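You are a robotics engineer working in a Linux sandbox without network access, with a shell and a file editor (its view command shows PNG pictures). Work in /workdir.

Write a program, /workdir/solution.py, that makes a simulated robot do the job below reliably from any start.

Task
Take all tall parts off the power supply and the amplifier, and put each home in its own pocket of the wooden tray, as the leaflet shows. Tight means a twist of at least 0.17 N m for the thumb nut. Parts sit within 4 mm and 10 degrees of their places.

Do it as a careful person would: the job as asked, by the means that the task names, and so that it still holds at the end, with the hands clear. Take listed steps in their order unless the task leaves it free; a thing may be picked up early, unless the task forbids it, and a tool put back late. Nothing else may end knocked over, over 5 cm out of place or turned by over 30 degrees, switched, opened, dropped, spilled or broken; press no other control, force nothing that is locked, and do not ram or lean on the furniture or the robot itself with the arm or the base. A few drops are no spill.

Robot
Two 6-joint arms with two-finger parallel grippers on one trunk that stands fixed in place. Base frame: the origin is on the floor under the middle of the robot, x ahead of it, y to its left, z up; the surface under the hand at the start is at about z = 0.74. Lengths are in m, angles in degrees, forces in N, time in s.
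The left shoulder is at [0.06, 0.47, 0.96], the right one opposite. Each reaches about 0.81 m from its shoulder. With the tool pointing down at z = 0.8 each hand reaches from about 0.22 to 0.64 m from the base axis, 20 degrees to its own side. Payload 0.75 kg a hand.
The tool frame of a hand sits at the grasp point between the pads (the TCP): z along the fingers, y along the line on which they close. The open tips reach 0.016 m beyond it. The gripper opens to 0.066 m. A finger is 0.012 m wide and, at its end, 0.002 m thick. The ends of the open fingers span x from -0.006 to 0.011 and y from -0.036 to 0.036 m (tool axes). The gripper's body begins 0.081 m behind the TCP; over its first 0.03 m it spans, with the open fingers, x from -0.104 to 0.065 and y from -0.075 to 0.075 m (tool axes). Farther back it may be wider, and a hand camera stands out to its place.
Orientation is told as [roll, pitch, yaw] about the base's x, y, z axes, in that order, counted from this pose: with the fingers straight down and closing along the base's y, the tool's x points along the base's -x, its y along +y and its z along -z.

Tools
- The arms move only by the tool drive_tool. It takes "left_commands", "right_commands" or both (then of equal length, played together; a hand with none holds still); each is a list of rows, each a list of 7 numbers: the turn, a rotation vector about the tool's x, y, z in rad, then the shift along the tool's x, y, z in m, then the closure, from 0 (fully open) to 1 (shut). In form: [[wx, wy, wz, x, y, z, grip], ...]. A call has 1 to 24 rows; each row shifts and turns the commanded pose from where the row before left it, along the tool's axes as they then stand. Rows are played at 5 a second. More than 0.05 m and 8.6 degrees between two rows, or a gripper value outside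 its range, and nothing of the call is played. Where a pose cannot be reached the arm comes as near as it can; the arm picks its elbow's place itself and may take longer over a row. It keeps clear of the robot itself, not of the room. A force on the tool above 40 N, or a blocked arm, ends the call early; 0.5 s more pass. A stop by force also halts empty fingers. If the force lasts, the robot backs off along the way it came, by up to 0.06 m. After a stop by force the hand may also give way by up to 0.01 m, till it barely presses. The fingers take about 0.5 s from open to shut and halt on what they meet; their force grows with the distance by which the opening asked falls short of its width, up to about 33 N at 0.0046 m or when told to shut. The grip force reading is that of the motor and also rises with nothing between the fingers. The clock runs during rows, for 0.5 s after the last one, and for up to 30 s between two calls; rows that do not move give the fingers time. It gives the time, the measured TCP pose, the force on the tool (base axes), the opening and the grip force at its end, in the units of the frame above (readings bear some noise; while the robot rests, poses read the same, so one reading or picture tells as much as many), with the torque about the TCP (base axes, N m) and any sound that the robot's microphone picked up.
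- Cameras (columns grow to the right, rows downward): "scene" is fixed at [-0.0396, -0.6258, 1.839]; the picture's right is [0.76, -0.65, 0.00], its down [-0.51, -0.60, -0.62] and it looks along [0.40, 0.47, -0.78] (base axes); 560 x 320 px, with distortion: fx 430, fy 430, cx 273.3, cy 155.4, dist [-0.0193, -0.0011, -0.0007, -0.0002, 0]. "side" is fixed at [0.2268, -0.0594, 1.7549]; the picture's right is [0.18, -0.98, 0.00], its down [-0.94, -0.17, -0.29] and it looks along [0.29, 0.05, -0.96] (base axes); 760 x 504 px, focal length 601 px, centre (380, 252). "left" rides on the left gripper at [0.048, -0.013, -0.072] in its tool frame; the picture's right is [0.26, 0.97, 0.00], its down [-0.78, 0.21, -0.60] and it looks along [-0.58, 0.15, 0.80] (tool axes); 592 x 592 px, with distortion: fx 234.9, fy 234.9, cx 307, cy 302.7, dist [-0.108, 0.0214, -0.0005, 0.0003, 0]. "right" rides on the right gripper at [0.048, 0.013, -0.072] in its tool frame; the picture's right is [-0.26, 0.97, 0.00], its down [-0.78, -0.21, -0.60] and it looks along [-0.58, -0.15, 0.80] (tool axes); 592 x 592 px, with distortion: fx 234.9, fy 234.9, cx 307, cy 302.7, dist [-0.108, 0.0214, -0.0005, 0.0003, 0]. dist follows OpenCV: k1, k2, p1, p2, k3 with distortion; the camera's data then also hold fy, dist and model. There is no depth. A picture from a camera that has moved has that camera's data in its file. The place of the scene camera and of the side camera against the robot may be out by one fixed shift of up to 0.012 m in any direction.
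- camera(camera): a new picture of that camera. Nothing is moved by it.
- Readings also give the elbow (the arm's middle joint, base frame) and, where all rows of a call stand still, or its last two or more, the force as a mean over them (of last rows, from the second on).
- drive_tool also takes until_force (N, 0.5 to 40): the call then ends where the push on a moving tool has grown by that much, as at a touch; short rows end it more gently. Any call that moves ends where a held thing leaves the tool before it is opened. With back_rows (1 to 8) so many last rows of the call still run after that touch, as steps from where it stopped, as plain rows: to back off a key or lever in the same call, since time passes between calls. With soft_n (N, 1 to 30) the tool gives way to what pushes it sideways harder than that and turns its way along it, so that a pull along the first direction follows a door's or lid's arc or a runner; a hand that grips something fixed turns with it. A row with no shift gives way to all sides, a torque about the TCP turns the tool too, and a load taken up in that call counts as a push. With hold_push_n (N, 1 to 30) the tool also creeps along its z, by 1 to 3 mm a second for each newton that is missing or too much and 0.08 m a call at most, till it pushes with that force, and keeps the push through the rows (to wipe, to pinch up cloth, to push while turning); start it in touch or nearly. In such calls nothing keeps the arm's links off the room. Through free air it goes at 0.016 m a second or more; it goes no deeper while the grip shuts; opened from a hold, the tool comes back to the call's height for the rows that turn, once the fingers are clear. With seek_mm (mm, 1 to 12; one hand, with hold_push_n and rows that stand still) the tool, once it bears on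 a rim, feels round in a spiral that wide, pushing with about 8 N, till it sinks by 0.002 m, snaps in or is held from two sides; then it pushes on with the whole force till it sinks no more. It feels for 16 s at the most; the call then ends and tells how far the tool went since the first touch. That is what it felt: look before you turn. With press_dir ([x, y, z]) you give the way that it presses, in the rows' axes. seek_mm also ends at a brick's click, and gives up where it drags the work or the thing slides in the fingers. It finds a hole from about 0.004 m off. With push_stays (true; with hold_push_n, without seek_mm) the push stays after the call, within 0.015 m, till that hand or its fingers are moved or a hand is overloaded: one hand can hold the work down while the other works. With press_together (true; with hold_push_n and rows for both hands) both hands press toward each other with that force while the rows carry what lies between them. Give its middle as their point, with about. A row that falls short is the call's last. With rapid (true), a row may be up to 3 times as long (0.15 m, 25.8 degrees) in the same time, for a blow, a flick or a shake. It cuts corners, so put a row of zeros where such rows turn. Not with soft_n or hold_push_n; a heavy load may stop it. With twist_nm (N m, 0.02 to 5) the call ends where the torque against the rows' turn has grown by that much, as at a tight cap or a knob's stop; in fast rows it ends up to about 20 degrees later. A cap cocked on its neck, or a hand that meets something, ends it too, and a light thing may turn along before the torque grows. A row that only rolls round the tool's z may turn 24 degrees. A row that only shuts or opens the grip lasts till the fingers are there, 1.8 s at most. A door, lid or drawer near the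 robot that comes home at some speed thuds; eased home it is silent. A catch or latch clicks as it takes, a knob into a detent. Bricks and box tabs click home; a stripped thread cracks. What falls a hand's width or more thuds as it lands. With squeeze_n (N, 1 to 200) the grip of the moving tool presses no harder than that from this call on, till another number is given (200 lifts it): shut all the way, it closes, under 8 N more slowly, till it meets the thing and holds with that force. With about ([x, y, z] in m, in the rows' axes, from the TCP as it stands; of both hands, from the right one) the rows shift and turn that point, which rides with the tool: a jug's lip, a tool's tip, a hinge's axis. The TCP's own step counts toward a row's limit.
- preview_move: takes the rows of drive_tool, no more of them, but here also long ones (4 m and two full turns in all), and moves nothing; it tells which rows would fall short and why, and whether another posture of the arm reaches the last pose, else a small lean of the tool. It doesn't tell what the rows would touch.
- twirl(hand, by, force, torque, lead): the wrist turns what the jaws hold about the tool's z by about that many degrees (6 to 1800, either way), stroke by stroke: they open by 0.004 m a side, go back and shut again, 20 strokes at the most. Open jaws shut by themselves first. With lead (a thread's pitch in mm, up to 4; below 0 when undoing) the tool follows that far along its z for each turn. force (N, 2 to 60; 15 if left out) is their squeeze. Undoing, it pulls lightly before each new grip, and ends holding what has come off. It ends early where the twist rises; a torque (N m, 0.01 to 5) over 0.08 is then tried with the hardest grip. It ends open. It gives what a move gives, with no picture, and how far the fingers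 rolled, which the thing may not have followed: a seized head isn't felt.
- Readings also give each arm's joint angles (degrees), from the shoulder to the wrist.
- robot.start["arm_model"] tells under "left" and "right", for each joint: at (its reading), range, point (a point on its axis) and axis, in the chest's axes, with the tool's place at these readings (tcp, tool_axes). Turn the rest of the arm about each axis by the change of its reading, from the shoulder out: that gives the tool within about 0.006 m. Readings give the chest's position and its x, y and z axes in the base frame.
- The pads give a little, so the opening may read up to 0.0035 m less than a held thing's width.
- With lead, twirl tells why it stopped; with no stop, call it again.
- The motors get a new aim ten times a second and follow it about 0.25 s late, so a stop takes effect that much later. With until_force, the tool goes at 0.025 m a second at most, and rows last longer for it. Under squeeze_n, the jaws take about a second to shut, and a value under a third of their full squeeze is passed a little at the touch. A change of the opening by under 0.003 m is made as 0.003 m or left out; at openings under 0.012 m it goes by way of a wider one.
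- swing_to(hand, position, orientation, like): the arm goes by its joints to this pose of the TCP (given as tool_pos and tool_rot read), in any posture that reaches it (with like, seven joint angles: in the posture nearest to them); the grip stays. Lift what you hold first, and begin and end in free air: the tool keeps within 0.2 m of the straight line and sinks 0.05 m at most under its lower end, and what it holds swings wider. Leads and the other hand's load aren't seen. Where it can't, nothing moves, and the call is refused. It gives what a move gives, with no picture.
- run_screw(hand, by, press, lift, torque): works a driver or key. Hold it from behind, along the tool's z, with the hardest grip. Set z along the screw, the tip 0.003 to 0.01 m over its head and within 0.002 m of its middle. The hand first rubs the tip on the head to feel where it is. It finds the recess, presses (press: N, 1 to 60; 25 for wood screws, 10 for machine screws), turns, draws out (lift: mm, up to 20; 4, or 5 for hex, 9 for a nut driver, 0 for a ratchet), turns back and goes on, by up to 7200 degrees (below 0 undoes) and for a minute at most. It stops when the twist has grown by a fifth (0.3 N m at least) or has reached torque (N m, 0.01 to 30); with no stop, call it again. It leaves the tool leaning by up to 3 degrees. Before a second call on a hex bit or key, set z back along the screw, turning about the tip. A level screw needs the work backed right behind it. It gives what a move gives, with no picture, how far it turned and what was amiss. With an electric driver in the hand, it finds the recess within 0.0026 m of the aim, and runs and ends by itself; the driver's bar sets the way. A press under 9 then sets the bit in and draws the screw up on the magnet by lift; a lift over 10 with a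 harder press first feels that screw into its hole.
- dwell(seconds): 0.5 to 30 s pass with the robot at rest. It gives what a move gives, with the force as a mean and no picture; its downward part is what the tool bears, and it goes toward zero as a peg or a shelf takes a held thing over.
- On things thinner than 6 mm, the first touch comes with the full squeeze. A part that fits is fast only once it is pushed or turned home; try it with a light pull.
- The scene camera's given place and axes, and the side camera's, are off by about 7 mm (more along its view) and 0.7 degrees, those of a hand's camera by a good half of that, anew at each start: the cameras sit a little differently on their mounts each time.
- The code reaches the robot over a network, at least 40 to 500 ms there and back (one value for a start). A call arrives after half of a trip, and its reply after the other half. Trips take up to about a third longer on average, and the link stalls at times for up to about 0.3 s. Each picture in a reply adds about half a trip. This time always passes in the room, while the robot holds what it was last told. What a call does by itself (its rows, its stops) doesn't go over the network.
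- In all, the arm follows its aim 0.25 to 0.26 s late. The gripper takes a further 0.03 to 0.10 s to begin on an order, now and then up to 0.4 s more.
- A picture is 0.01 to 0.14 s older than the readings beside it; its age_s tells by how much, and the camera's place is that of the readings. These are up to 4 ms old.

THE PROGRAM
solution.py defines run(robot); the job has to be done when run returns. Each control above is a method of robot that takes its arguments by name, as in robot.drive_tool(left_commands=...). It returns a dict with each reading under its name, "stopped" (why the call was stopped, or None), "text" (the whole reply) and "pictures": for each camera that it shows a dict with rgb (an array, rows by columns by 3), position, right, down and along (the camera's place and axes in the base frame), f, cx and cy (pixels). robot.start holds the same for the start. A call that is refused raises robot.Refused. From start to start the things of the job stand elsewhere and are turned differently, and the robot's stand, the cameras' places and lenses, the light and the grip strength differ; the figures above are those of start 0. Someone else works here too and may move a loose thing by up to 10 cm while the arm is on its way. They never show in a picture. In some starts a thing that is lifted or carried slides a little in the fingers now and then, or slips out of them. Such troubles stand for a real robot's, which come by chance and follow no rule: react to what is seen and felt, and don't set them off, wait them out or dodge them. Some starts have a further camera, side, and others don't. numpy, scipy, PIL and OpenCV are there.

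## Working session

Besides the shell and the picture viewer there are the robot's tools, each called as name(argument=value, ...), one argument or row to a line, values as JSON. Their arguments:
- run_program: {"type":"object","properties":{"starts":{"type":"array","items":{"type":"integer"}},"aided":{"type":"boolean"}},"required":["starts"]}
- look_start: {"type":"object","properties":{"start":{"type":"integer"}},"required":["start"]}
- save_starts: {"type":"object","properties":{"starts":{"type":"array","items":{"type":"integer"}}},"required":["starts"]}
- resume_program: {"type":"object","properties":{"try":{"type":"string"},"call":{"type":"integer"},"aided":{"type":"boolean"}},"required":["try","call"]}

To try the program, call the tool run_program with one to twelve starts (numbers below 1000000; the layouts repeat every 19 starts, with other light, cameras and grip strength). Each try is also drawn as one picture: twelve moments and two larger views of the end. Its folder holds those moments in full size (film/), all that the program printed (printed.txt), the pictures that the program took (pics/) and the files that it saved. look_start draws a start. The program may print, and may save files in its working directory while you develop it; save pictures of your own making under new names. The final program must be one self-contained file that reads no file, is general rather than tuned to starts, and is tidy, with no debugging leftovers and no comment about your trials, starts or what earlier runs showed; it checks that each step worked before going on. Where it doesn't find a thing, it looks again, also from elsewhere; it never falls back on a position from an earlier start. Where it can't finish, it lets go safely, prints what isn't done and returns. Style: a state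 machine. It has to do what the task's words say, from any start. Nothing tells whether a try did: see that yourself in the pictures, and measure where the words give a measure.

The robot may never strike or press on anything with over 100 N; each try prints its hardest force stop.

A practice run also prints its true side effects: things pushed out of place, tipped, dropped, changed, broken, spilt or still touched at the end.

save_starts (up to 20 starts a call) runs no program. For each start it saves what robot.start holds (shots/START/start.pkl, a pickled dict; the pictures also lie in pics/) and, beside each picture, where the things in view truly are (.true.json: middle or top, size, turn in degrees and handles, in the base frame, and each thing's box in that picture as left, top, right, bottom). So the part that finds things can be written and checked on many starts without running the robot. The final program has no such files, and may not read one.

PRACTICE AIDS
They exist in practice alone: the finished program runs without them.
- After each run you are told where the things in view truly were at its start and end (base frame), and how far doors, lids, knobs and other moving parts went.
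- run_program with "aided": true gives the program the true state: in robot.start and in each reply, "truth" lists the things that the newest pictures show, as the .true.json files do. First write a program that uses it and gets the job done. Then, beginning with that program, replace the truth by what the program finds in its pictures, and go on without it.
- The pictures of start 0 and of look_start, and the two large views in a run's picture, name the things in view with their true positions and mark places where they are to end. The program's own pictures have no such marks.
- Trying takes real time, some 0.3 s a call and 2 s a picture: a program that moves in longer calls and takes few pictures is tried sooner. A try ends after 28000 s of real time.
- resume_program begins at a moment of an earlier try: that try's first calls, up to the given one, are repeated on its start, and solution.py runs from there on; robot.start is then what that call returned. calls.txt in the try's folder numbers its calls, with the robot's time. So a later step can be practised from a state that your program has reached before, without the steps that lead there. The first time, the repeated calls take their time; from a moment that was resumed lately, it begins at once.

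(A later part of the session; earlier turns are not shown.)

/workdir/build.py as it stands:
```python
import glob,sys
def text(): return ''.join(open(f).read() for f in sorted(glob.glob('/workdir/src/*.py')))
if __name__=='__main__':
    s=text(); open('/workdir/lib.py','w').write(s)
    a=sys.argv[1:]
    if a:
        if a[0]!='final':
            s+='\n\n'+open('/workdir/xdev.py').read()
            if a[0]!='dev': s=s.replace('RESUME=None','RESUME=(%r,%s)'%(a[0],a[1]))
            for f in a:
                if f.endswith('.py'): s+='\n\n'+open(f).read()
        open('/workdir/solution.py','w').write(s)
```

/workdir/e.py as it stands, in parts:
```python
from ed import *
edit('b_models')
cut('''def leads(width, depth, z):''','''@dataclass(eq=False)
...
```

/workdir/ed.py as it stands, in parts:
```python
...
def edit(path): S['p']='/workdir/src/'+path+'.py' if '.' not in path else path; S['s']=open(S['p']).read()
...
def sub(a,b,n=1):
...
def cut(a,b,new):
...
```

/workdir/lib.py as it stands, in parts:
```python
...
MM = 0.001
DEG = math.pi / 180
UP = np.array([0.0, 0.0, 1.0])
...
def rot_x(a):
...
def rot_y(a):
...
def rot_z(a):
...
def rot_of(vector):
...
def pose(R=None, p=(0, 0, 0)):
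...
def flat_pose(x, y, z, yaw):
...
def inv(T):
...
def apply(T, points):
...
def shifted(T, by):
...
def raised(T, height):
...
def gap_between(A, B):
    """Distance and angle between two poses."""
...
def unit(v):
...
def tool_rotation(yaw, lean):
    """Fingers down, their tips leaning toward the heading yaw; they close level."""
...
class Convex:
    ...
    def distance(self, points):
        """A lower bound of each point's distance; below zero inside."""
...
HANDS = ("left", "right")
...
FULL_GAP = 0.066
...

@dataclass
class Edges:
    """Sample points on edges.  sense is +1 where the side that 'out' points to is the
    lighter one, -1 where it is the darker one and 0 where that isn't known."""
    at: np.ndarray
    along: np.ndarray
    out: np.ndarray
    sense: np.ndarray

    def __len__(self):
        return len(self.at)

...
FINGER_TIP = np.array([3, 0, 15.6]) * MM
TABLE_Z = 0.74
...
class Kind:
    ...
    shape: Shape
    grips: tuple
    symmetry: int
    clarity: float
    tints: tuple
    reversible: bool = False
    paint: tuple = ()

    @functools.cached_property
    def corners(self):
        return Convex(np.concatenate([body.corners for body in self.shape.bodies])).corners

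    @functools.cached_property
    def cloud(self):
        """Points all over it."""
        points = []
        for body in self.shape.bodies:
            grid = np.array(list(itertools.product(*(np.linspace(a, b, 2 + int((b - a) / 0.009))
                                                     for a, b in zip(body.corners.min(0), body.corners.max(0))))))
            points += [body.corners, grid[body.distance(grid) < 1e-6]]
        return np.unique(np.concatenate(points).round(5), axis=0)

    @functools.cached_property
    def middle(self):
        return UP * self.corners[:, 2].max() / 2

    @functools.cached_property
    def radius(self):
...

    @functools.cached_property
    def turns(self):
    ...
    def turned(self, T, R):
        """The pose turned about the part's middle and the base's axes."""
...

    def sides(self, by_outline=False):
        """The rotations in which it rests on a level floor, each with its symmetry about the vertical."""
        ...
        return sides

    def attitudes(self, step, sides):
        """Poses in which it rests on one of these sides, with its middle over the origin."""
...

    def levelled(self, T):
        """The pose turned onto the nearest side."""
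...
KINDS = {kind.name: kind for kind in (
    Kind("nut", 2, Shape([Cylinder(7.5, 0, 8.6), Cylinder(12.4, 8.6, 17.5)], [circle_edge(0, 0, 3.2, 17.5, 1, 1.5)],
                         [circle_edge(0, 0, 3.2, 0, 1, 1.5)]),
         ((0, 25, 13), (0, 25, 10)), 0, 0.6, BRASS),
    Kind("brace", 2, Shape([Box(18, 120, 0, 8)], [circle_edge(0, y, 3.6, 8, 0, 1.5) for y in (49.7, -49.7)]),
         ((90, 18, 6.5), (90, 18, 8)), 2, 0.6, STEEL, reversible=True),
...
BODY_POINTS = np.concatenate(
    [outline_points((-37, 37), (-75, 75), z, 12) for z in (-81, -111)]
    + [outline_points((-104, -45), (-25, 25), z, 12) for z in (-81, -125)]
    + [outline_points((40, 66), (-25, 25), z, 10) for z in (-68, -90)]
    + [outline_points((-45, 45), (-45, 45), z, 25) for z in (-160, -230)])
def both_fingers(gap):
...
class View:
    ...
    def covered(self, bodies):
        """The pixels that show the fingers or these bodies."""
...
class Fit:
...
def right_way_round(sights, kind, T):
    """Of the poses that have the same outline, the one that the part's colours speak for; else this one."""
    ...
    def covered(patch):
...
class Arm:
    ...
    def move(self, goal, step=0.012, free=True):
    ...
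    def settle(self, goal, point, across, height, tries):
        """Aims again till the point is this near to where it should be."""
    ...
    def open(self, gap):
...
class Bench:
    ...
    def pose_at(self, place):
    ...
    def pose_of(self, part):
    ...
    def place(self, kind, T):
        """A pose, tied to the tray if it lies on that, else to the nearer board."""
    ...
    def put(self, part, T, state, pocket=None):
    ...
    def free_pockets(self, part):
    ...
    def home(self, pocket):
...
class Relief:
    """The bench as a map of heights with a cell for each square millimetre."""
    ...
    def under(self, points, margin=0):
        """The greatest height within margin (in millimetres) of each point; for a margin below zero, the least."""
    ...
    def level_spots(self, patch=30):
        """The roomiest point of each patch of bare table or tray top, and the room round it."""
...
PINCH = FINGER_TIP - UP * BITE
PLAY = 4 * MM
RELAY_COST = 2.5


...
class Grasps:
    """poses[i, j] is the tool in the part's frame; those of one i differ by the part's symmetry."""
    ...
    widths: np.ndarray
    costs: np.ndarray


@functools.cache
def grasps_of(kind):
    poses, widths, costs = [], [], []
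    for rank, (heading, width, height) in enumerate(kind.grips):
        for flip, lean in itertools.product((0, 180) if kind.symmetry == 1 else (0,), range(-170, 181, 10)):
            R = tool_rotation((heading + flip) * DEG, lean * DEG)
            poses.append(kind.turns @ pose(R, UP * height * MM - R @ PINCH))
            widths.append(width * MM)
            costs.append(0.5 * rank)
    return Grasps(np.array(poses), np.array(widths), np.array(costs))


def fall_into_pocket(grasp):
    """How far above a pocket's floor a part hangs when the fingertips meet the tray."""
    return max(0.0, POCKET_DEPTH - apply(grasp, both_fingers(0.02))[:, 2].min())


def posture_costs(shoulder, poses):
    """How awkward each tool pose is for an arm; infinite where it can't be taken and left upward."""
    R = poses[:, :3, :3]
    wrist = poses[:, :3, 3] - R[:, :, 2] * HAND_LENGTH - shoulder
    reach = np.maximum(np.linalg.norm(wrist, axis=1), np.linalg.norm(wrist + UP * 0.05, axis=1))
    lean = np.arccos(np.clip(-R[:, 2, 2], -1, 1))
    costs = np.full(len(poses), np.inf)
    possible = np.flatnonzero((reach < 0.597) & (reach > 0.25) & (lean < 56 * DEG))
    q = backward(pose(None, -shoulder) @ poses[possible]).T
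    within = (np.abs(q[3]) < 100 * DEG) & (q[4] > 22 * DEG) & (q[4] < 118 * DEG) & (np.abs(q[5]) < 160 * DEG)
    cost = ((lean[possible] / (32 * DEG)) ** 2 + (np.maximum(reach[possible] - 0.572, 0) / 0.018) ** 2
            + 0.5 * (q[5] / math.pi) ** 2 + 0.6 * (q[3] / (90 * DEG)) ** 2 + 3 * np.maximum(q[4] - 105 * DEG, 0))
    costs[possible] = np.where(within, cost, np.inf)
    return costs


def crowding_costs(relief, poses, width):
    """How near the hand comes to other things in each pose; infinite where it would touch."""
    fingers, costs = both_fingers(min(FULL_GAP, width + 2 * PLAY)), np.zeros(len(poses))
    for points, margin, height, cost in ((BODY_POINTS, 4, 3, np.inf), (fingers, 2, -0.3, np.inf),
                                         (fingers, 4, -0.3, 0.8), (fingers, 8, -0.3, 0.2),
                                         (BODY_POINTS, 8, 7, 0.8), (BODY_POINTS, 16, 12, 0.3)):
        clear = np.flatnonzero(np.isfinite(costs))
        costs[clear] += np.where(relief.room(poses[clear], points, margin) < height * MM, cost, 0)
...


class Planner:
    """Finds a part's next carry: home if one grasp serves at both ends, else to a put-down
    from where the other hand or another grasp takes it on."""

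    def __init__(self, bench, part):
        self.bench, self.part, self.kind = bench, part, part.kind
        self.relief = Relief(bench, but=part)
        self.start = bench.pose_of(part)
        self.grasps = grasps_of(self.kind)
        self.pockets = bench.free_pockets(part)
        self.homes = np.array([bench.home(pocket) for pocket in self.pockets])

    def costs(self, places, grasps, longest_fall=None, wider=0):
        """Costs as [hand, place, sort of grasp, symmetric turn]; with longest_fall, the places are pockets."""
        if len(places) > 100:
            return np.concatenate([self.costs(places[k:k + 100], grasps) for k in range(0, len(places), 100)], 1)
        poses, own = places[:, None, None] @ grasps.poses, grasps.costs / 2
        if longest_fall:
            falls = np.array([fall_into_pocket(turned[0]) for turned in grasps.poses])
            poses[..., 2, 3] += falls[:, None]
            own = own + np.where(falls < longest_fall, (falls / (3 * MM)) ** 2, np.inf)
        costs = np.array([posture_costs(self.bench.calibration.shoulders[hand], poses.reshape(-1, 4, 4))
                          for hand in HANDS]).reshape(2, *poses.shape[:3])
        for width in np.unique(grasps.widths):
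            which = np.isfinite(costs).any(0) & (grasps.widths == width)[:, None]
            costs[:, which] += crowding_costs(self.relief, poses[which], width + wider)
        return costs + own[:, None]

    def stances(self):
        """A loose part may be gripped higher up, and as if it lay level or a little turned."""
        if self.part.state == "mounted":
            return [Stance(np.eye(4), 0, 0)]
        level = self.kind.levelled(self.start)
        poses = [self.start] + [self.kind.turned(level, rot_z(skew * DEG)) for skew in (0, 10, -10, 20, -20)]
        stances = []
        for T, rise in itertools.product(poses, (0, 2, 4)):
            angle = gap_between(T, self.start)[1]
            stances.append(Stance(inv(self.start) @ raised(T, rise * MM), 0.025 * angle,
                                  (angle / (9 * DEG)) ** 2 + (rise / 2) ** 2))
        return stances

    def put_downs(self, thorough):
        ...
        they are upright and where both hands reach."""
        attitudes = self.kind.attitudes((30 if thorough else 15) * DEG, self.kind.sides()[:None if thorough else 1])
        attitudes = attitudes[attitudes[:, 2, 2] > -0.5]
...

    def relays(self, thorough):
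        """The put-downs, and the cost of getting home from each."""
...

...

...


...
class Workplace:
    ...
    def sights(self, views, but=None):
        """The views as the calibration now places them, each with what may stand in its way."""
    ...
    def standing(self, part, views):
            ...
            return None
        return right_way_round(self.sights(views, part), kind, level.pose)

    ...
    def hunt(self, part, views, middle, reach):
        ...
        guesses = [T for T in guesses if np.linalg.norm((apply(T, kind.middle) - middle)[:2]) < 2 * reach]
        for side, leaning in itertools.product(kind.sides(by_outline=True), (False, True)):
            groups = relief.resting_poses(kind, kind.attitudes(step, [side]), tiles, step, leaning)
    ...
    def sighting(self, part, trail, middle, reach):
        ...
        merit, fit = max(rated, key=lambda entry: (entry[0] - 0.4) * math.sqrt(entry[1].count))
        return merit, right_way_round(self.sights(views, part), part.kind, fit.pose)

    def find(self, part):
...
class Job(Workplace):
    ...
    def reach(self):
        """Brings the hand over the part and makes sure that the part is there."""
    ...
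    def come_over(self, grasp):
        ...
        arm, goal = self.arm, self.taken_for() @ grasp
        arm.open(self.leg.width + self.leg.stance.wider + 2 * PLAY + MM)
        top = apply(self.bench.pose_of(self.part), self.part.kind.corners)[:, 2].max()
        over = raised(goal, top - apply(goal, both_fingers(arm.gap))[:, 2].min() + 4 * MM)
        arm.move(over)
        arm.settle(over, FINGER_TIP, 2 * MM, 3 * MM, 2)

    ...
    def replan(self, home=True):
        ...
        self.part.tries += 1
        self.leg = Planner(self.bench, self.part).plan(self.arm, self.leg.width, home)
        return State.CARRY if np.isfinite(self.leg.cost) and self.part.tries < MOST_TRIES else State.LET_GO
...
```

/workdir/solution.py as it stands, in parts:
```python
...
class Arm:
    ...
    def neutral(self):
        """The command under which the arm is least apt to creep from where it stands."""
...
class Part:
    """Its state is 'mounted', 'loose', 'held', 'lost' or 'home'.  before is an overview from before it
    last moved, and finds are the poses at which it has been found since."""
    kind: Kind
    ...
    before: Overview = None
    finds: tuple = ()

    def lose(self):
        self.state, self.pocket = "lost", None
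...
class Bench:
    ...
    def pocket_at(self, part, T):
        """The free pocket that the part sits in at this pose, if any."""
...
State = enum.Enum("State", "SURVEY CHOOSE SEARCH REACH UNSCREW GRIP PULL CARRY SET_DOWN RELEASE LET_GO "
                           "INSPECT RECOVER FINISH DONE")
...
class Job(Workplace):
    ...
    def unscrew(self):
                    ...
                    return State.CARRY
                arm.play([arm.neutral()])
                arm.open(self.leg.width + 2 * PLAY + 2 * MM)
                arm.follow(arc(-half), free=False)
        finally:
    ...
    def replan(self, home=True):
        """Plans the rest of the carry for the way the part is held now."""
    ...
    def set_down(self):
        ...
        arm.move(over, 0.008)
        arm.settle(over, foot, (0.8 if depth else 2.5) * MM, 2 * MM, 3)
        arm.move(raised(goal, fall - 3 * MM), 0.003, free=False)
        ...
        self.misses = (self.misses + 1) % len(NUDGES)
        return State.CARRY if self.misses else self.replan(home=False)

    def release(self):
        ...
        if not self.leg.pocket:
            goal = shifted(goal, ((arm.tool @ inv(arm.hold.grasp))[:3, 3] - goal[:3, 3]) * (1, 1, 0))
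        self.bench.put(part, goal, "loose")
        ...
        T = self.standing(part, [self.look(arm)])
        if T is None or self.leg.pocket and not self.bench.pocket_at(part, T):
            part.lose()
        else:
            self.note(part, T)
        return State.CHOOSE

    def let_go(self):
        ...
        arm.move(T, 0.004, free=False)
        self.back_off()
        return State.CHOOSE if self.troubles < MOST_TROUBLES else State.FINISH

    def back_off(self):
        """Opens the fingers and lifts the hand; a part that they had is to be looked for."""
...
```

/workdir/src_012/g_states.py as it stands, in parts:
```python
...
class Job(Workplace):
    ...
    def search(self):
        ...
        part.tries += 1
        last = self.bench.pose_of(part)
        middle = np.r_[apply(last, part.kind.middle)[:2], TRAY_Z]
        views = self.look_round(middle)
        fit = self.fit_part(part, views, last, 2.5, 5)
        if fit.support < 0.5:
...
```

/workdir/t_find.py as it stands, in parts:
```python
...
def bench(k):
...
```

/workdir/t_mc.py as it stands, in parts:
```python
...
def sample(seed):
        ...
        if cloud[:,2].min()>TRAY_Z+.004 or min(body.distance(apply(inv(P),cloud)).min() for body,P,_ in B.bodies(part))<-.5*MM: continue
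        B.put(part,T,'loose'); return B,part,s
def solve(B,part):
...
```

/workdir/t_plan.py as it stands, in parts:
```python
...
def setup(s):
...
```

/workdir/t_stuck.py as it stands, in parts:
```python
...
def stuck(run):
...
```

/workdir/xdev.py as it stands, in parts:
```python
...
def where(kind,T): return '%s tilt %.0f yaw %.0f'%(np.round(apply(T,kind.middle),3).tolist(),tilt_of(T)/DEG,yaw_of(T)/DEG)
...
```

```bash
cd /workdir; python3 - <<'EOF'
from ed import *
edit('b_models')
cut('''    def sides(self, by_outline=False):''','''    def attitudes(self''','''    @functools.cached_property
    def tipped(self):
        quarter = math.pi / 2
        return [rot_y(quarter), rot_x(quarter), rot_y(-quarter), rot_x(-quarter)]

    def sides(self):
        """The rotations in which it may lie on a level floor, as far as its outline tells them apart,
        each with its symmetry about the vertical."""
        two_ended = not self.reversible and self.symmetry != 1
        sides = [(R, 2 if self.symmetry else 0) for R in (np.eye(3), rot_y(math.pi))[:1 + two_ended]]
        return sides + [(R, 1 if two_ended else 2) for R in self.tipped[:2 if self.symmetry else 1]]

    def steady_sides(self):
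        """The same for the ways in which it can be put down, upright first."""
        sizes = [np.ptp(self.corners @ R.T, axis=0) for R in self.tipped[:(1, 4, 2)[self.symmetry]]]
        return [(np.eye(3), self.symmetry)] + [(R, 1) for R, (x, y, z) in zip(self.tipped, sizes) if z < 2 * min(x, y)]

''')
edit('g_work')
sub('kind.sides(by_outline=True)','kind.sides()')
edit('f_plan')
sub('''PLAY = 4 * MM
''','''PLAY, TIGHT_PLAY = 4 * MM, 2 * MM
''')
cut('''@dataclass
class Stance:''','''@dataclass
class Leg:''','''@dataclass
class Stance:
    """A pose near the part's own that the closing fingers may take it for, given against its own;
    how much wider the part is that way, the room that each finger leaves beside it, and what it costs."""
    offset: np.ndarray
    wider: float = 0.0
    play: float = PLAY
    cost: float = 0.0


''')
cut('''    costs: np.ndarray


@functools.cache''','''def fall_into_pocket''','''    costs: np.ndarray

    def __getitem__(self, which):
        return Grasps(self.poses[which], self.widths[which], self.costs[which])


def grasps_round(kind, grips):
    """Every lean of the tool about these grips, each a pose whose y is the closing line, a width and a cost."""
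    poses, widths, costs = [], [], []
    for (grip, width, cost), lean in itertools.product(grips, range(-170, 181, 10)):
        for flip in (0, math.pi)[:1 if kind.symmetry != 1 and abs(grip[2, 1]) < 0.5 else 2]:
            R = tool_rotation(flip, lean * DEG)
            poses.append(kind.turns @ grip @ pose(R, -R @ PINCH))
            widths.append(width)
            costs.append(cost)
    return Grasps(np.array(poses), np.array(widths), np.array(costs))


@functools.cache
def usual_grasps(kind):
    return grasps_round(kind, [(flat_pose(0, 0, height * MM, heading * DEG), width * MM, 0.5 * rank)
                               for rank, (heading, width, height) in enumerate(kind.grips)])


@functools.cache
def spare_grasps(kind):
    """Grasps along each of the part's axes, also off its middle, wherever the pads meet its full width."""
    size, grips = np.ptp(kind.corners, axis=0), []
    for R in (np.eye(3), rot_x(math.pi / 2), rot_z(math.pi / 2))[:3 if kind.symmetry else 2]:
        x, width, z = np.abs(size @ R)
        for a, b in itertools.product((0, -1, 1), repeat=2):
            grip = pose(R, kind.middle + R @ np.minimum(0.3 * np.array([x, 0, z]), 0.025) * (R @ (a, 0, b)) ** 2
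                        * np.sign(R @ (a, 0, b)))
            pads = apply(grip, np.outer((-1, 1), (0, width / 2 - MM, 0)))
            if width < 0.058 and (np.min([body.distance(pads) for body in kind.shape.bodies], 0) < 0).all():
                grips.append((grip, width.round(4), 1 + abs(a) + abs(b)))
    return grasps_round(kind, grips)


''')
sub('''            grip = pose(R, kind.middle + R @ np.minimum(0.3 * np.array([x, 0, z]), 0.025) * (R @ (a, 0, b)) ** 2
                        * np.sign(R @ (a, 0, b)))
''','''            grip = pose(R, kind.middle + R @ np.clip((0.3 * a * x, 0, 0.3 * b * z), -0.025, 0.025))
''')
cut('''def crowding_costs(''','''        clear = np.flatnonzero''','''def crowding_costs(relief, poses, gap):
    """How near the hand comes to other things in each pose; infinite where it would touch."""
    fingers, costs = both_fingers(min(FULL_GAP, gap)), np.zeros(len(poses))
    for points, margin, height, cost in ((fingers, 1, -0.3, np.inf), (BODY_POINTS, 4, 3, np.inf),
                                         (fingers, 2, -0.3, 4), (fingers, 4, -0.3, 0.8), (fingers, 8, -0.3, 0.2),
                                         (BODY_POINTS, 8, 7, 0.8), (BODY_POINTS, 16, 12, 0.3)):
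''')
cut('''class Planner:''',None,'''class Planner:
    """Finds a part's next carry: home if one grasp serves at both ends, else to a put-down
    from where the other hand or another grasp takes it on."""

    def __init__(self, bench, part):
        self.bench, self.part, self.kind = bench, part, part.kind
        self.relief = Relief(bench, but=part)
        self.start = bench.pose_of(part)
        self.pockets = bench.free_pockets(part)
        self.homes = np.array([bench.home(pocket) for pocket in self.pockets])
        self.covered = np.where(self.relief.room(self.homes, 0.9 * self.kind.cloud, 0) < -MM, np.inf, 0)
        self.relays = functools.cache(self.find_relays)

    def costs(self, places, grasps, longest_fall=None, room=2 * PLAY):
        """Costs as [hand, place, sort of grasp, symmetric turn]; with longest_fall, the places are the pockets."""
        if len(places) > 100:
            return np.concatenate([self.costs(places[k:k + 100], grasps) for k in range(0, len(places), 100)], 1)
        poses, own = places[:, None, None] @ grasps.poses, grasps.costs / 2
        if longest_fall:
            falls = np.array([fall_into_pocket(turned[0]) for turned in grasps.poses])
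            poses[..., 2, 3] += falls[:, None]
            own = own + np.where(falls < longest_fall, (falls / (3 * MM)) ** 2, np.inf) + self.covered[:, None]
        costs = np.array([posture_costs(self.bench.calibration.shoulders[hand], poses.reshape(-1, 4, 4))
                          for hand in HANDS]).reshape(2, *poses.shape[:3])
        for width in np.unique(grasps.widths):
            which = np.isfinite(costs).any(0) & (grasps.widths == width)[:, None]
            costs[:, which] += crowding_costs(self.relief, poses[which], width + room)
        return costs + own[..., None]

    def stances(self, plays):
        """A loose part may be gripped higher up, and as if it lay level or a little turned."""
        if self.part.state == "mounted":
            return [Stance(np.eye(4))]
        level = self.kind.levelled(self.start)
        poses = [self.start] + [self.kind.turned(level, rot_z(skew * DEG)) for skew in (0, 10, -10, 20, -20)]
        stances = []
        for T, rise, play in itertools.product(poses, (0, 2, 4), plays):
            angle = gap_between(T, self.start)[1]
            stances.append(Stance(inv(self.start) @ raised(T, rise * MM), 0.025 * angle, play,
                                  (angle / (9 * DEG)) ** 2 + (rise / 2) ** 2 + 3 * (play < PLAY)))
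        return stances

    def put_downs(self, thorough):
        """Resting poses on free, level places, and how risky each is.  Unless the search is thorough,
        they are upright and where both hands reach."""
        attitudes = self.kind.attitudes((30 if thorough else 15) * DEG,
                                        self.kind.steady_sides()[:None if thorough else 1])
        shoulders, table = np.array(list(self.bench.calibration.shoulders.values())), inv(self.bench.table())
        places, risks = [], []
        for spot, room in self.relief.level_spots(45 if thorough else 30):
            reaches = np.linalg.norm((shoulders - spot)[:, :2], axis=1)
            if reaches.max() < 0.7 or (thorough and reaches.min() < 0.66 and room > 0.035):
                there = pose(None, spot) @ attitudes
                points = self.kind.cloud @ there[:, :3, :3].transpose(0, 2, 1) + there[:, None, :3, 3]
                level = ((self.relief.under(points, 4) < spot[2] + 1e-4)
                         & (self.relief.under(points) > spot[2] - 1e-4)).all(1)
                edge = apply(table, points)[..., 0].min(1)
                rolls = (there[:, 2, 2] < 0.5) & (not self.kind.symmetry)
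                risk = (np.maximum(1 - edge / 0.015, 0) + (0.5 + 4 * rolls) * np.exp(-edge / 0.04)
                        + (0.2 + rolls) * (spot[2] > TABLE_Z + MM) + 1.0 * (there[:, 2, 2] < 0.5)
                        + 0.4 * (self.relief.under(points, 8) > spot[2] + MM).any(1))
                places += list(there[level & (edge > 3 * MM)])
                risks += list(risk[level & (edge > 3 * MM)])
        return np.array(places).reshape(-1, 4, 4), np.array(risks)

    def find_relays(self, thorough):
        """The put-downs, and the cost of getting home from each."""
        (places, risks), grasps = self.put_downs(thorough), usual_grasps(self.kind)
        each = self.costs(places, grasps).min(3)
        holding = direct = self.costs(self.homes, grasps, 3.8 * MM).min((1, 3))
        for _ in range(4):
            onward = (each + holding[:, None]).min((0, 2)) + risks + RELAY_COST
            holding = np.minimum(direct, (each + onward[:, None]).min(1, initial=np.inf))
        return places[np.isfinite(onward)], onward[np.isfinite(onward)]

    def cheapest(self, grasps, stances, pick, places, there, onward, pockets=None):
        """pick holds the costs of taking the part, as [hand, stance, sort of grasp, symmetric turn]."""
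        total = pick.min((1, 3))[:, None] + there.min(3) + onward[:, None]
        h, k, i = np.unravel_index(total.argmin(), total.shape)
        s, j = np.unravel_index(pick[h, :, i].argmin(), pick[h, :, i].shape)
        goal = places[k] @ grasps.poses[i, there[h, k, i].argmin()] @ inv(grasps.poses[i, j])
        return Leg(total[h, k, i], HANDS[h], stances[s], grasps.poses[i, j], grasps.widths[i],
                   self.bench.place(self.kind, goal), pockets and pockets[k])

    def best_leg(self, grasps, stances, pick, longest_fall, home=True):
        at_home = self.costs(self.homes, grasps, longest_fall)
        leg = self.cheapest(grasps, stances, pick, self.homes, at_home, np.array([0 if home else np.inf]), self.pockets)
        for thorough, enough in ((False, RELAY_COST + 1), (True, 4 * RELAY_COST)):
            if leg.cost > pick.min() + enough:
                places, onward = self.relays(thorough)
                if len(places):
                    relay = self.cheapest(grasps, stances, pick, places, self.costs(places, grasps), onward)
                    leg = min(leg, relay, key=lambda option: option.cost)
        return leg

    def leg_with(self, grasps, plays):
        stances = self.stances(plays)
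        pick = np.concatenate([self.costs((self.start @ stance.offset)[None], grasps, room=stance.wider + 2 * stance.play)
                               + stance.cost for stance in stances], 1)
        best = np.argsort(pick.min((0, 1, 3)))[:MOST_GRASPS]
        return self.best_leg(grasps[best], stances, pick[:, :, best], 3.8 * MM)

    def plan(self):
        """The best leg for a part that stands on the bench."""
        grasps = usual_grasps(self.kind)
        if self.part.state == "mounted":
            upright = (grasps.poses[:, 0, 2, 2] < -0.999) & (grasps.costs == 0)
            return self.leg_with(grasps[upright] if self.kind.name == "nut" else grasps, [PLAY])
        leg = self.leg_with(grasps, [PLAY])
        if leg.cost > AWKWARD:
            leg = min(leg, self.leg_with(grasps, [TIGHT_PLAY]), self.leg_with(spare_grasps(self.kind), [PLAY, TIGHT_PLAY]),
                      key=lambda option: option.cost)
        return leg

    def plan_held(self, arm, width, home):
        """The best leg for the way in which an arm holds the part; home tells whether it may end in a pocket."""
        grasps = Grasps(self.kind.turns[None] @ arm.hold.grasp, np.array([width]), np.zeros(1))
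        pick = np.full((2, 1, *grasps.poses.shape[:2]), np.inf)
        pick[HANDS.index(arm.hand), 0, 0, 0] = 0
        return self.best_leg(grasps, [Stance(np.eye(4))], pick, 6.5 * MM, home)
''')
sub('''RELAY_COST = 2.5
''','''RELAY_COST, AWKWARD = 2.5, 14
MOST_GRASPS = 80
''')
edit('h_states')
sub('.plan(self.arm, self.leg.width, home)','.plan_held(self.arm, self.leg.width, home)')
cut('''        arm.open(self.leg.width + self.leg.stance.wider + 2 * PLAY + MM)''','''        arm.move(over)
        arm.settle(over, FINGER_TIP''','''        arm.open(self.leg.width + self.leg.stance.wider + 2 * self.leg.stance.play + MM)
        top = apply(self.bench.pose_of(self.part), self.part.kind.corners)[:, 2].max()
        out = UP - goal[:3, 1] * goal[2, 1]
        over = shifted(goal, out / out[2] * (top - apply(goal, both_fingers(arm.gap))[:, 2].min() + 4 * MM))
''')
EOF
python3 build.py; python3 - <<'EOF'
from lib import *
import lib020
for n,k in KINDS.items():
    a,b=usual_grasps(k),lib020.grasps_of(lib020.KINDS[n])
    old=lib020.KINDS[n].sides(by_outline=True)
    print(n,a.poses.shape,np.allclose(np.sort(a.poses.reshape(-1)),np.sort(b.poses.reshape(-1))),spare_grasps(k).poses.shape,sorted(set(spare_grasps(k).widths.tolist())),len(k.steady_sides()),[s for _,s in k.sides()]==[s for _,s in old],all(np.allclose(x[0],y[0]) for x,y in zip(k.sides(),old)))
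EOF
export OMP_NUM_THREADS=1 OPENBLAS_NUM_THREADS=1; F=$(grep -h FAIL v/mc0.txt v/mc1.txt | cut -d' ' -f1 | paste -sd,); python3 t_mc.py - $F - | cut -c1-130
```

```text
nut (72, 24, 4, 4) True (432, 24, 4, 4) [0.0175, 0.0243] 2 True True
brace (72, 2, 4, 4) True (972, 2, 4, 4) [0.008, 0.018] 1 True True
cover (72, 2, 4, 4) True (1296, 2, 4, 4) [0.0434, 0.047, 0.053] 3 True True
narrow coil (36, 24, 4, 4) True (396, 24, 4, 4) [0.0139, 0.0314] 1 True True
wide coil (36, 24, 4, 4) True (396, 24, 4, 4) [0.018, 0.043] 1 True True
choke (144, 1, 4, 4) True (1080, 1, 4, 4) [0.0242, 0.0259, 0.0299] 5 True True
transformer (144, 1, 4, 4) True (1080, 1, 4, 4) [0.0341, 0.0408] 5 True True
short block (72, 2, 4, 4) True (1296, 2, 4, 4) [0.016, 0.0202, 0.024] 3 True True
slim capacitor (36, 24, 4, 4) True (756, 24, 4, 4) [0.0128, 0.0235] 2 True True
long block (72, 2, 4, 4) True (1296, 2, 4, 4) [0.018, 0.0341, 0.0564] 2 True True
fat capacitor (36, 24, 4, 4) True (756, 24, 4, 4) [0.0216, 0.0345] 2 True True
7 ok 2 L17 short block [0.461, -0.361, 0.756] tilt 90  r-90/20:9.4@90 l40/20:5.2 4s
9 ok 2 L8 long block [0.569, -0.385, 0.757] tilt 90  r100/56:9.5@90 r40/56:4.9 3s
16 ok 2 L10 transformer [0.549, 0.412, 0.768] tilt 90  l153/34:10.2@90 r40/34:5.4 9s
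23 ok 2 L0 slim capacitor [0.511, -0.335, 0.754] tilt 90  r173/24:9.6@90 r40/13:4.5 18s
28 ok 2 L12 long block [0.586, -0.405, 0.757] tilt 90  r90/56:9.0@90 r40/56:4.9 3s
32 FAIL 0 L16 brace [0.518, -0.052, 0.761] tilt 90  !!! 1s
37 ok 2 L3 slim capacitor [0.523, -0.324, 0.754] tilt 90  r13/24:10.3@90 r40/13:4.5 18s
76 ok 2 L10 long block [0.531, -0.252, 0.76] tilt 98  r90/56:9.8@90 l40/56:5.2 2s
108 ok 2 L0 long block [0.593, -0.447, 0.753] tilt 90  r90/56:9.1@90 r40/56:4.9 3s
124 ok 2 L16 long block [0.53, -0.099, 0.761] tilt 90  r100/56:9.4@90 r40/56:4.9 2s
131 ok 2 L8 short block [0.509, -0.321, 0.758] tilt 90  r63/24:9.5@90 r40/16:4.7 5s
132 FAIL 0 L16 brace [0.521, -0.017, 0.758] tilt 122  !!! 1s
136 FAIL 0 L18 brace [0.498, 0.396, 0.757] tilt 90  !!! 1s
146 ok 2 L16 long block [0.526, -0.082, 0.761] tilt 90  r-80/56:9.4@90 r40/56:5.0 2s
163 ok 2 L8 long block [0.55, -0.091, 0.763] tilt 90  r110/56:10.0@90 r40/56:4.9 3s
177 ok 2 L13 choke [0.568, 0.073, 0.763] tilt 74  l53/26:10.3@90 l50/30:4.8 9s
192 ok 2 L15 slim capacitor [0.53, -0.337, 0.754] tilt 90  r-7/24:9.8@90 r40/13:4.2 13s
198 ok 2 L7 long block [0.525, -0.131, 0.759] tilt 74  r80/56:9.1@90 r40/56:4.9 3s
200 ok 2 L0 short block [0.49, -0.331, 0.756] tilt 90  r-90/20:9.3@90 r40/20:5.1 4s
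225 ok 2 L16 short block [0.461, -0.332, 0.756] tilt 90  r90/20:9.1@90 r40/20:5.0 5s
229 ok 2 L10 long block [0.583, -0.221, 0.749] tilt 90  r-100/56:10.1@90 l40/56:5.2 3s
255 ok 2 L3 long block [0.54, -0.175, 0.761] tilt 90  r153/34:9.5@90 r40/56:4.9 5s
282 ok 2 L14 short block [0.411, -0.372, 0.756] tilt 90  r90/20:9.0@90 r40/20:4.9 7s
292 ok 2 L18 slim capacitor [0.44, -0.221, 0.758] tilt 180  r-140/13:17.3@90 r50/13:5.4 17s
307 ok 2 L18 short block [0.307, -0.031, 0.748] tilt 90  l90/20:9.2@90 l40/20:5.0 6s
332 ok 2 L8 brace [0.542, 0.283, 0.752] tilt 0  l0/18:7.2@0 r20/18:2.1 1s
341 ok 2 L17 short block [0.415, 0.02, 0.75] tilt 90  l90/16:8.3@90 l40/16:4.5 5s
367 FAIL 0 L14 wide coil [0.529, 0.19, 0.76] tilt 122  !!! 6s
370 ok 2 L6 long block [0.557, -0.372, 0.757] tilt 90  r-100/56:11.2@90 r40/56:4.9 7s
```

```bash
cd /workdir; grep -n "def right_way_round" -A32 src/c_vision.py; grep -n "^def \|^class " src/c_vision.py
```

```text
229:def right_way_round(sights, kind, T):
230-    """Of the poses that have the same outline, the one that the part's colours speak for; else this one."""
231-    if kind.reversible and T[2, 2] < 0:
232-        return kind.turned(T, rot_of(T[:3, 1] * math.pi))
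233-    if not kind.paint:
234-        return T
235-    others = [kind.turned(T, rot_of(axis * math.pi)) for axis in T[:3, :3].T]
236-    scores = [paint_score(sights, kind, T) + 0.1] + [paint_score(sights, kind, other) for other in others]
237-    return ([T] + others)[np.argmax(scores)]
238-
239-
240-def overhead(view, middle, size, pitch):
241-    """The level plane through middle as seen from above: x to the right, y downward."""
242-    xs, ys = ((np.arange(round(extent / pitch)) + 0.5) * pitch - extent / 2 for extent in size)
243-    points = np.stack(np.broadcast_arrays(xs[None, :], ys[:, None], 0.0), -1) + middle
244-    return view.sample(view.project(points)), points
245-
246-
247-def ground_colours(view, bodies, points):
248-    """The smoothed log colours at a grid of points, and which of the points are well in sight."""
249-    pixels = view.project(points)
250-    cell = np.clip(pixels, 0, view.size - 1).astype(np.int32)
251-    steep = unit(view.pose[:3, 3] - points)[..., 2] > 0.55
252-    shown = view.inside(pixels) & steep & ~view.covered(bodies)[cell[..., 1], cell[..., 0]]
253-    return cv2.GaussianBlur(np.log(view.sample(pixels) + DARK), (0, 0), 0.9), shown
254-
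255-
256-def surroundings(colours, shown):
257-    """The mean of the colours that are shown round each point of a grid."""
258-    weight = np.dstack([shown] * 3).astype(np.float32)
259-    return cv2.blur(colours * weight, (61, 61)) / (cv2.blur(weight, (61, 61)) + 1e-6)
260-
261-
3:class View:
112:class Fit:
119:def spread_of(shift, turn, about=np.eye(4)):
124:def refine(sights, shape, guess, spread, start=None, reaches=(4, 3, 2, 2)):
149:def edge_scores(view, edges, normal, poses, blur, blind=None):
162:def best_fit(sights, shape, guess, spread, tries=4):
193:def sweep(sights, kind, groups, pitch, count):
214:def paint_score(sights, kind, T):
229:def right_way_round(sights, kind, T):
240:def overhead(view, middle, size, pitch):
247:def ground_colours(view, bodies, points):
256:def surroundings(colours, shown):
262:def differences(a, b, shown):
271:def plan_drawing(name, yaw, pitch):
296:def opponent_colours(image):
302:def hues(image):
306:def match_plan(view, name, middle, size, yaws, pitch=4 * MM):
328:class Calibration:
```

```bash
cd /workdir; python3 - <<'EOF'
from ed import *
edit('c_vision')
sub('''def right_way_round(sights, kind, T):
    """Of the poses that have the same outline, the one that the part's colours speak for; else this one."""
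    if kind.reversible and T[2, 2] < 0:''','''def right_way_round(sights, kind, T, top):
    """Of the poses that have the same outline, the one that the part's colours speak for.
    A reversible part's top is taken to point the given way."""
    if kind.reversible and T[:3, 2] @ top < 0:''')
edit('g_work')
sub('kind, level.pose)','kind, level.pose, expected[:3, 2])')
sub('''        return merit, right_way_round(self.sights(views, part), part.kind, fit.pose)
''','''        last = self.bench.pose_of(part)
        fallen = unit(apply(fit.pose, part.kind.middle) - apply(last, part.kind.middle))
        return merit, right_way_round(self.sights(views, part), part.kind, fit.pose, 2 * UP + last[:3, 2] + 0.7 * fallen)
''')
edit('/workdir/t_mc.py')
sub("        B.put(part,T,'loose')","        if kind.reversible and T[2,2]<-.2: T=kind.turned(T,rot_of(T[:3,1]*math.pi))\n        B.put(part,T,'loose')")
EOF
python3 build.py; export OMP_NUM_THREADS=1 OPENBLAS_NUM_THREADS=1; (timeout 560 python3 t_mc.py 400 800 > v/mc0.txt &  timeout 560 python3 t_mc.py 800 1200 > v/mc1.txt; wait); cat v/mc0.txt v/mc1.txt | awk '{print $2,$3}' | sort | uniq -c; grep -h FAIL v/mc0.txt v/mc1.txt | cut -c1-110;  cat v/mc0.txt v/mc1.txt | grep -E ':(1[4-9]|[2-9][0-9])\.' | cut -c1-130 | head -30
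```

```text
    266 ok 1
    198 ok 2
     14 ok 3
419 ok 2 L14 fat capacitor [0.464, -0.208, 0.764] tilt 180  r-130/22:14.1@90 r40/22:4.7 22s
808 ok 2 L16 choke [0.562, 0.248, 0.753] tilt 180  l-140/24:14.3@90 l-40/24:5.3 8s
833 ok 2 L2 transformer [0.521, 0.313, 0.765] tilt 180  l-140/34:15.1@90 l-40/34:5.3 6s
853 ok 2 L2 transformer [0.49, 0.348, 0.765] tilt 180  l140/34:14.3@90 l40/34:5.1 6s
967 ok 3 L4 choke [0.605, 0.092, 0.763] tilt 164  l-130/24:17.6@90 l-40/24:10.0@0 l20/30:2.2 11s
1044 ok 2 L5 nut [0.54, 0.362, 0.756] tilt 180  l140/25:18.3@90 l40/25:4.2 19s
```

```bash
cd /workdir; python3 - <<'EOF'
from t_stuck import *
import t_mc
for run in ('020_start113','020_start110'):
    B,part=stuck(run); t=time.time(); print(run,t_mc.solve(B,part),time.time()-t)
EOF
export OMP_NUM_THREADS=1 OPENBLAS_NUM_THREADS=1; python3 t_plan.py 0 5 9 | cut -c1-900; cat xdrop.py
```

```text
020_start113 (True, ' r90/56:9.2@90 r40/56:5.1', 2) 3.725881338119507
020_start110 (True, ' l-100/22:10.7@90 l40/22:4.5', 2) 14.9265775680542
0 5s nut l0:3 l10:1|nut l0:4 l20:1|bra l0:5 r20:2|cov l-40:4|nc r10:3 l0:0|nc r0:3 l10:1|wc l0:0|cho l10:0|cho l-20:2|tra l0:0|sb r0:0|sc r0:0|sc r0:0|lb r10:0|lb r10:1|fc r0:0|fc r10:0
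5 10s nut l0:3 r10:0|nut l0:4 r20:1|bra l20:2|cov l-20:2|nc r0:0|nc r10:1|wc l0:4 r0:0|cho l0:3 r0:0|cho l0:3 r0:0|tra l0:3 r0:0|sb r0:3 l0:0|sc r0:3 l0:0|sc r0:3 l0:0|lb r0:3 l0:0|lb r0:3 l10:0|fc r0:3 l0:0|fc r0:3 l0:0
9 12s nut l0:3 r10:0|nut l0:4 r20:1|bra l-20:3|cov l-30:3|nc r0:0|nc r0:0|wc l0:3 r0:0|cho l0:3 r0:0|cho l0:3 r0:0|tra l0:3 r0:0|sb r0:4 l20:1|sc r10:3 l0:0|sc r0:3 l10:0|lb r0:3 l10:0|lb r0:4 l20:1|fc r0:3 l10:0|fc r0:3 l10:0
# dev only: lets each part fall once on its way, to practise finding it
_follow=Arm.follow; DROPPED=set()
def follow(self,path,free=True):
    job=J[0]
    if self.hold and job.now=='carry' and len(path)>3 and id(job.part) not in DROPPED:
        DROPPED.add(id(job.part)); k=random.randint(2,len(path))
        R[0].open_last=(4,max(0.,1-(self.gap+0.012)/FULL_GAP)); log('  !! DROP',job.part.kind.name,R[0].n)
        hold,self.hold=self.hold,None
        try: _follow(self,path[:k],False)
        finally: self.hold=hold
        self.play([self.command]*3)
    _follow(self,path,free)
Arm.follow=follow
```

```bash
cd /workdir; cat > t_edge.py <<'EOF'
from t_plan import *
for s in map(int,sys.argv[1:]):
    B=setup(s); out=[]; table=inv(B.table()); n=0
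    for part in sorted(B.parts,key=lambda p:list(KINDS).index(p.kind.name)):
        txt=''.join(w[0] for w in part.kind.name.split()) if ' ' in part.kind.name else part.kind.name[:3]
        for k in range(4):
            leg=Planner(B,part).plan(); G=B.pose_at(leg.goal); n+=1
            lean=round(math.atan2(-leg.grasp[2,0],-leg.grasp[2,2])/DEG)
            B.put(part,G,'home' if leg.pocket else 'loose',leg.pocket)
            if leg.pocket:
                if k or abs(lean)>20: out.append(txt+' %d'%lean)
                break
            txt+=' %d@%.0f%s'%(lean,apply(table@G,part.kind.corners)[:,0].min()*1e3,'T' if G[2,3]>TABLE_Z+.002 else '')
    print(s,n,'|'.join(out),flush=True)
EOF
export OMP_NUM_THREADS=1 OPENBLAS_NUM_THREADS=1; python3 t_edge.py 0 1 2 3 4 5 6 7 8 9 > v/e0.txt & python3 t_edge.py 10 11 12 13 14 15 16 17 18 > v/e1.txt; wait; cat v/e0.txt v/e1.txt
```

```text
0 22 nut 0@33 10|nut 0@33 20|bra 0@36 20|cov -40|nc 10@29 0|nc 0@29 10
1 21 nut 0@122T 10|nut 0@122T 20|bra 0@19 10|cov -30|nc 0@12 0
2 20 nut 0@15 10|nut 0@15 10|bra 0@18 10|cov -40|nc 30
3 21 nut 0@118T 10|nut 0@118T 20|bra 10@17 10|cov 40|nc 0@9 0
4 22 nut 0@63 20|nut 0@63 20|bra 0@40 20|cov -40|nc 10@34 0|nc 0@36 10
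10 30 nut 0@33 20|nut 0@33 20|cov 30|wc 0@17 0|cho 0@24 0|cho 0@24 0|tra 0@19 0|sb 0@35 20|sc 0@33 0|sc 0@39 10|lb 0@36 10|lb 0@36 10|fc 10@34 0|fc 0@34 10
11 20 nut 0@57T 20|bra 0@15 10|cov -30|nc -30|nc 0@8 0
12 21 nut 0@33 20|nut 0@33 20|bra 0@36 20|cov 30|nc 30|nc 0@25 0
13 22 nut 0@63 20|nut 0@63 20|bra 0@37 20|cov -40|nc 10@28 0|nc 0@29 10|cho -30
14 20 nut 0@53 10|nut 0@53 10|bra 0@56 0|cov 50|nc -30
15 28 nut 0@54T 10|nut 0@54T 10|bra 0@13 10|cov -30|wc 0@44T 10|cho 0@50T 10|cho 0@7 0|tra 0@44T 10|sb 0@15 10|sc 0@16 0|sc 0@16 0|lb 30|fc 30|fc 0@11 0
16 20 nut 0@67T 10|bra 0@22 20|cov -30|nc 30|nc 0@15 0bash:  7711 Killed                     python3 t_edge.py 10 11 12 13 14 15 16 17 18 > v/e1.txt
```

```bash
cd /workdir; python3 - <<'EOF'
from ed import *
edit('f_plan')
sub('''        self.relays = functools.cache(self.find_relays)
''','''        self.relays = {}
''')
sub('''                places, onward = self.relays(thorough)
''','''                self.relays[thorough] = places, onward = self.relays.get(thorough) or self.find_relays(thorough)
''')
cut('''        if len(places) > 100:''','''        poses, own =''','''        if len(places) > 20:
            return np.concatenate([self.costs(places[k:k + 20], grasps) for k in range(0, len(places), 20)], 1)
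''')
sub('''np.maximum(1 - edge / 0.015, 0) + (0.5 + 4 * rolls) * np.exp(-edge / 0.04)''','''3 * np.exp(-edge / 0.02) + (0.4 + 4 * rolls) * np.exp(-edge / 0.05)''')
EOF
python3 build.py; export OMP_NUM_THREADS=1 OPENBLAS_NUM_THREADS=1; /usr/bin/time -f %MkB python3 t_edge.py 0 1 2 3 4 5 6 7 8 9 > v/e0.txt & python3 t_edge.py 10 11 12 13 14 15 16 17 18 > v/e1.txt; wait; cat v/e0.txt v/e1.txt
```

```text
10 30 nut 0@33 20|nut 0@33 20|cov 30|wc 0@24 10|cho 0@30 10|cho 10@29 0|tra 0@25 10|sb 0@37 20|sc 0@39 10|sc 0@39 10|lb 0@36 10|lb 0@36 10|fc 10@34 0|fc 0@34 10
11 20 nut 0@57T 20|bra 0@15 10|cov -30|nc -30|nc 0@53T 10
12 21 nut 0@77T 20|nut 0@77T 20|bra 0@36 20|cov 30|nc 30|nc 10@29 0
13 22 nut 0@100T 20|nut 0@100T 20|bra 0@37 20|cov -40|nc 10@30 0|nc 0@29 10|cho -30
14 20 nut 0@53 10|nut 0@53 10|bra 0@56 0|cov 50|nc -30
15 27 nut 0@54T 10|nut 0@54T 10|bra -30|cov -30|wc 0@44T 10|cho 0@50T 10|cho 0@50T 10|tra 0@44T 10|sb 10@59T 10|sc 10@60T 0|sc 10@60T 0|lb 30|fc 30|fc 10@56T 10
16 20 nut 0@67T 10|bra 0@22 20|cov -30|nc 30|nc 20@59T 0
17 30 nut 0@63 20|nut 0@103T 30|wc 10@26 0|cho 10@32 0|cho 0@35 10|tra 10@27 0|sb 10@65 10|sc 10@69 10|sc 10@69 10|lb 0@38 10|lb 0@38 10|fc 10@64 10|fc 10@64 10
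18 28 nut 0@172T 20|nut 0@83T 20|wc 0@68T 20|cho 30|cho 0@74T 20|tra 0@70T 20|sb 0@27 0|sc 0@29 0|sc 0@29 0|lb 30|lb 0@26 0|fc 0@24 0|fc 0@24 0bash: /usr/bin/time: No such file or directory
```

```bash
cd /workdir; python3 - <<'EOF'
from ed import *
edit('e_bench')
sub('''    last moved, and finds are the poses at which it has been found since."""''','''    last moved, finds are the poses at which it has been found since, and setbacks are the poses of the tool
    in which gripping it or setting it down went wrong."""''')
sub('''    finds: tuple = ()
''','''    finds: tuple = ()
    setbacks: tuple = ()
''')
edit('f_plan')
sub('''        return costs + own[..., None]
''','''        for T in self.part.setbacks:
            near = np.linalg.norm(poses[..., :3, 3] - T[:3, 3], axis=-1) < 0.015
            costs += 2 * (near & ((poses[..., :3, :3] * T[:3, :3]).sum((-2, -1)) > 1 + 2 * math.cos(25 * DEG)))
        return costs + own[..., None]
''')
edit('h_states')
sub('''(0.8 if depth else 2.5) * MM, 2 * MM, 3)''','''(1 if depth else 2.5) * MM, 2 * MM, 5)''')
sub('''        return State.CARRY if self.misses else self.replan(home=False)
''','''        if self.misses:
            return State.CARRY
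        self.part.setbacks += (goal,)
        return self.replan(home=False)
''')
sub('''        arm.play([arm.neutral()])
        goal = self.bench.pose_at(self.leg.goal)
''','''        arm.play([arm.neutral()])
        goal, tool = self.bench.pose_at(self.leg.goal), arm.tool
''')
sub('''((arm.tool @ inv(arm.hold.grasp))[:3, 3] - goal[:3, 3])''','''((tool @ inv(arm.hold.grasp))[:3, 3] - goal[:3, 3])''')
sub('''        if T is None or self.leg.pocket and not self.bench.pocket_at(part, T):
            part.lose()
        else:
            self.note''','''        if T is None or self.leg.pocket and not self.bench.pocket_at(part, T):
            part.setbacks += (tool,)
            part.lose()
        else:
            self.note''')
sub('''        if arm:
            self.back_off()
''','''        if arm:
            self.part.setbacks += (arm.tool,)
            self.back_off()
''')
edit('/workdir/xdrop.py')
sub('''id(job.part) not in DROPPED:
        DROPPED.add(id(job.part)); k=''','''id(job.part) not in DROPPED and (DROPPED.add(id(job.part)) or random.random()<P_DROP.get(job.part.kind.name,.35)):
        k=''')
sub('DROPPED=set()',"DROPPED=set(); P_DROP={'long block':.6,'short block':.6,'fat capacitor':.5,'narrow coil':.15}")
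EOF
python3 build.py; python3 build.py final; python3 -m pyflakes solution.py 2>&1 | head; wc solution.py; awk 'length>120' solution.py
```

```text
python3.13: No module named pyflakes
  2372  14354 115507 solution.py
    Kind("long block", 4, cooling_block(18, 56.4, 34.1, 11), ((90, 18, 24), (0, 56, 24)), 2, 0.6, GREY, reversible=True),
        return ([(body, T, MM) for part, T in self.poses().items() if part is not but for body in part.kind.shape.bodies]
        pick = np.concatenate([self.costs((self.start @ stance.offset)[None], grasps, room=stance.wider + 2 * stance.play)
            leg = min(leg, self.leg_with(grasps, [TIGHT_PLAY]), self.leg_with(spare_grasps(self.kind), [PLAY, TIGHT_PLAY]),
        turns = [tool_rotation(heading * DEG, lean * DEG) for heading in range(-180, 180, 20) for lean in (0, 12, 24, 40)]
        return merit, right_way_round(self.sights(views, part), part.kind, fit.pose, 2 * UP + last[:3, 2] + 0.7 * fallen)
```

```bash
cd /workdir; rm -rf src_021; cp -r src src_021; python3 build.py dev xdrop.py; cp lib.py lib021.py; du -sh runs; df -h /workdir | tail -1
```

```text
9.2G	runs
/dev/vda        252G   12G   70G  14% /
```

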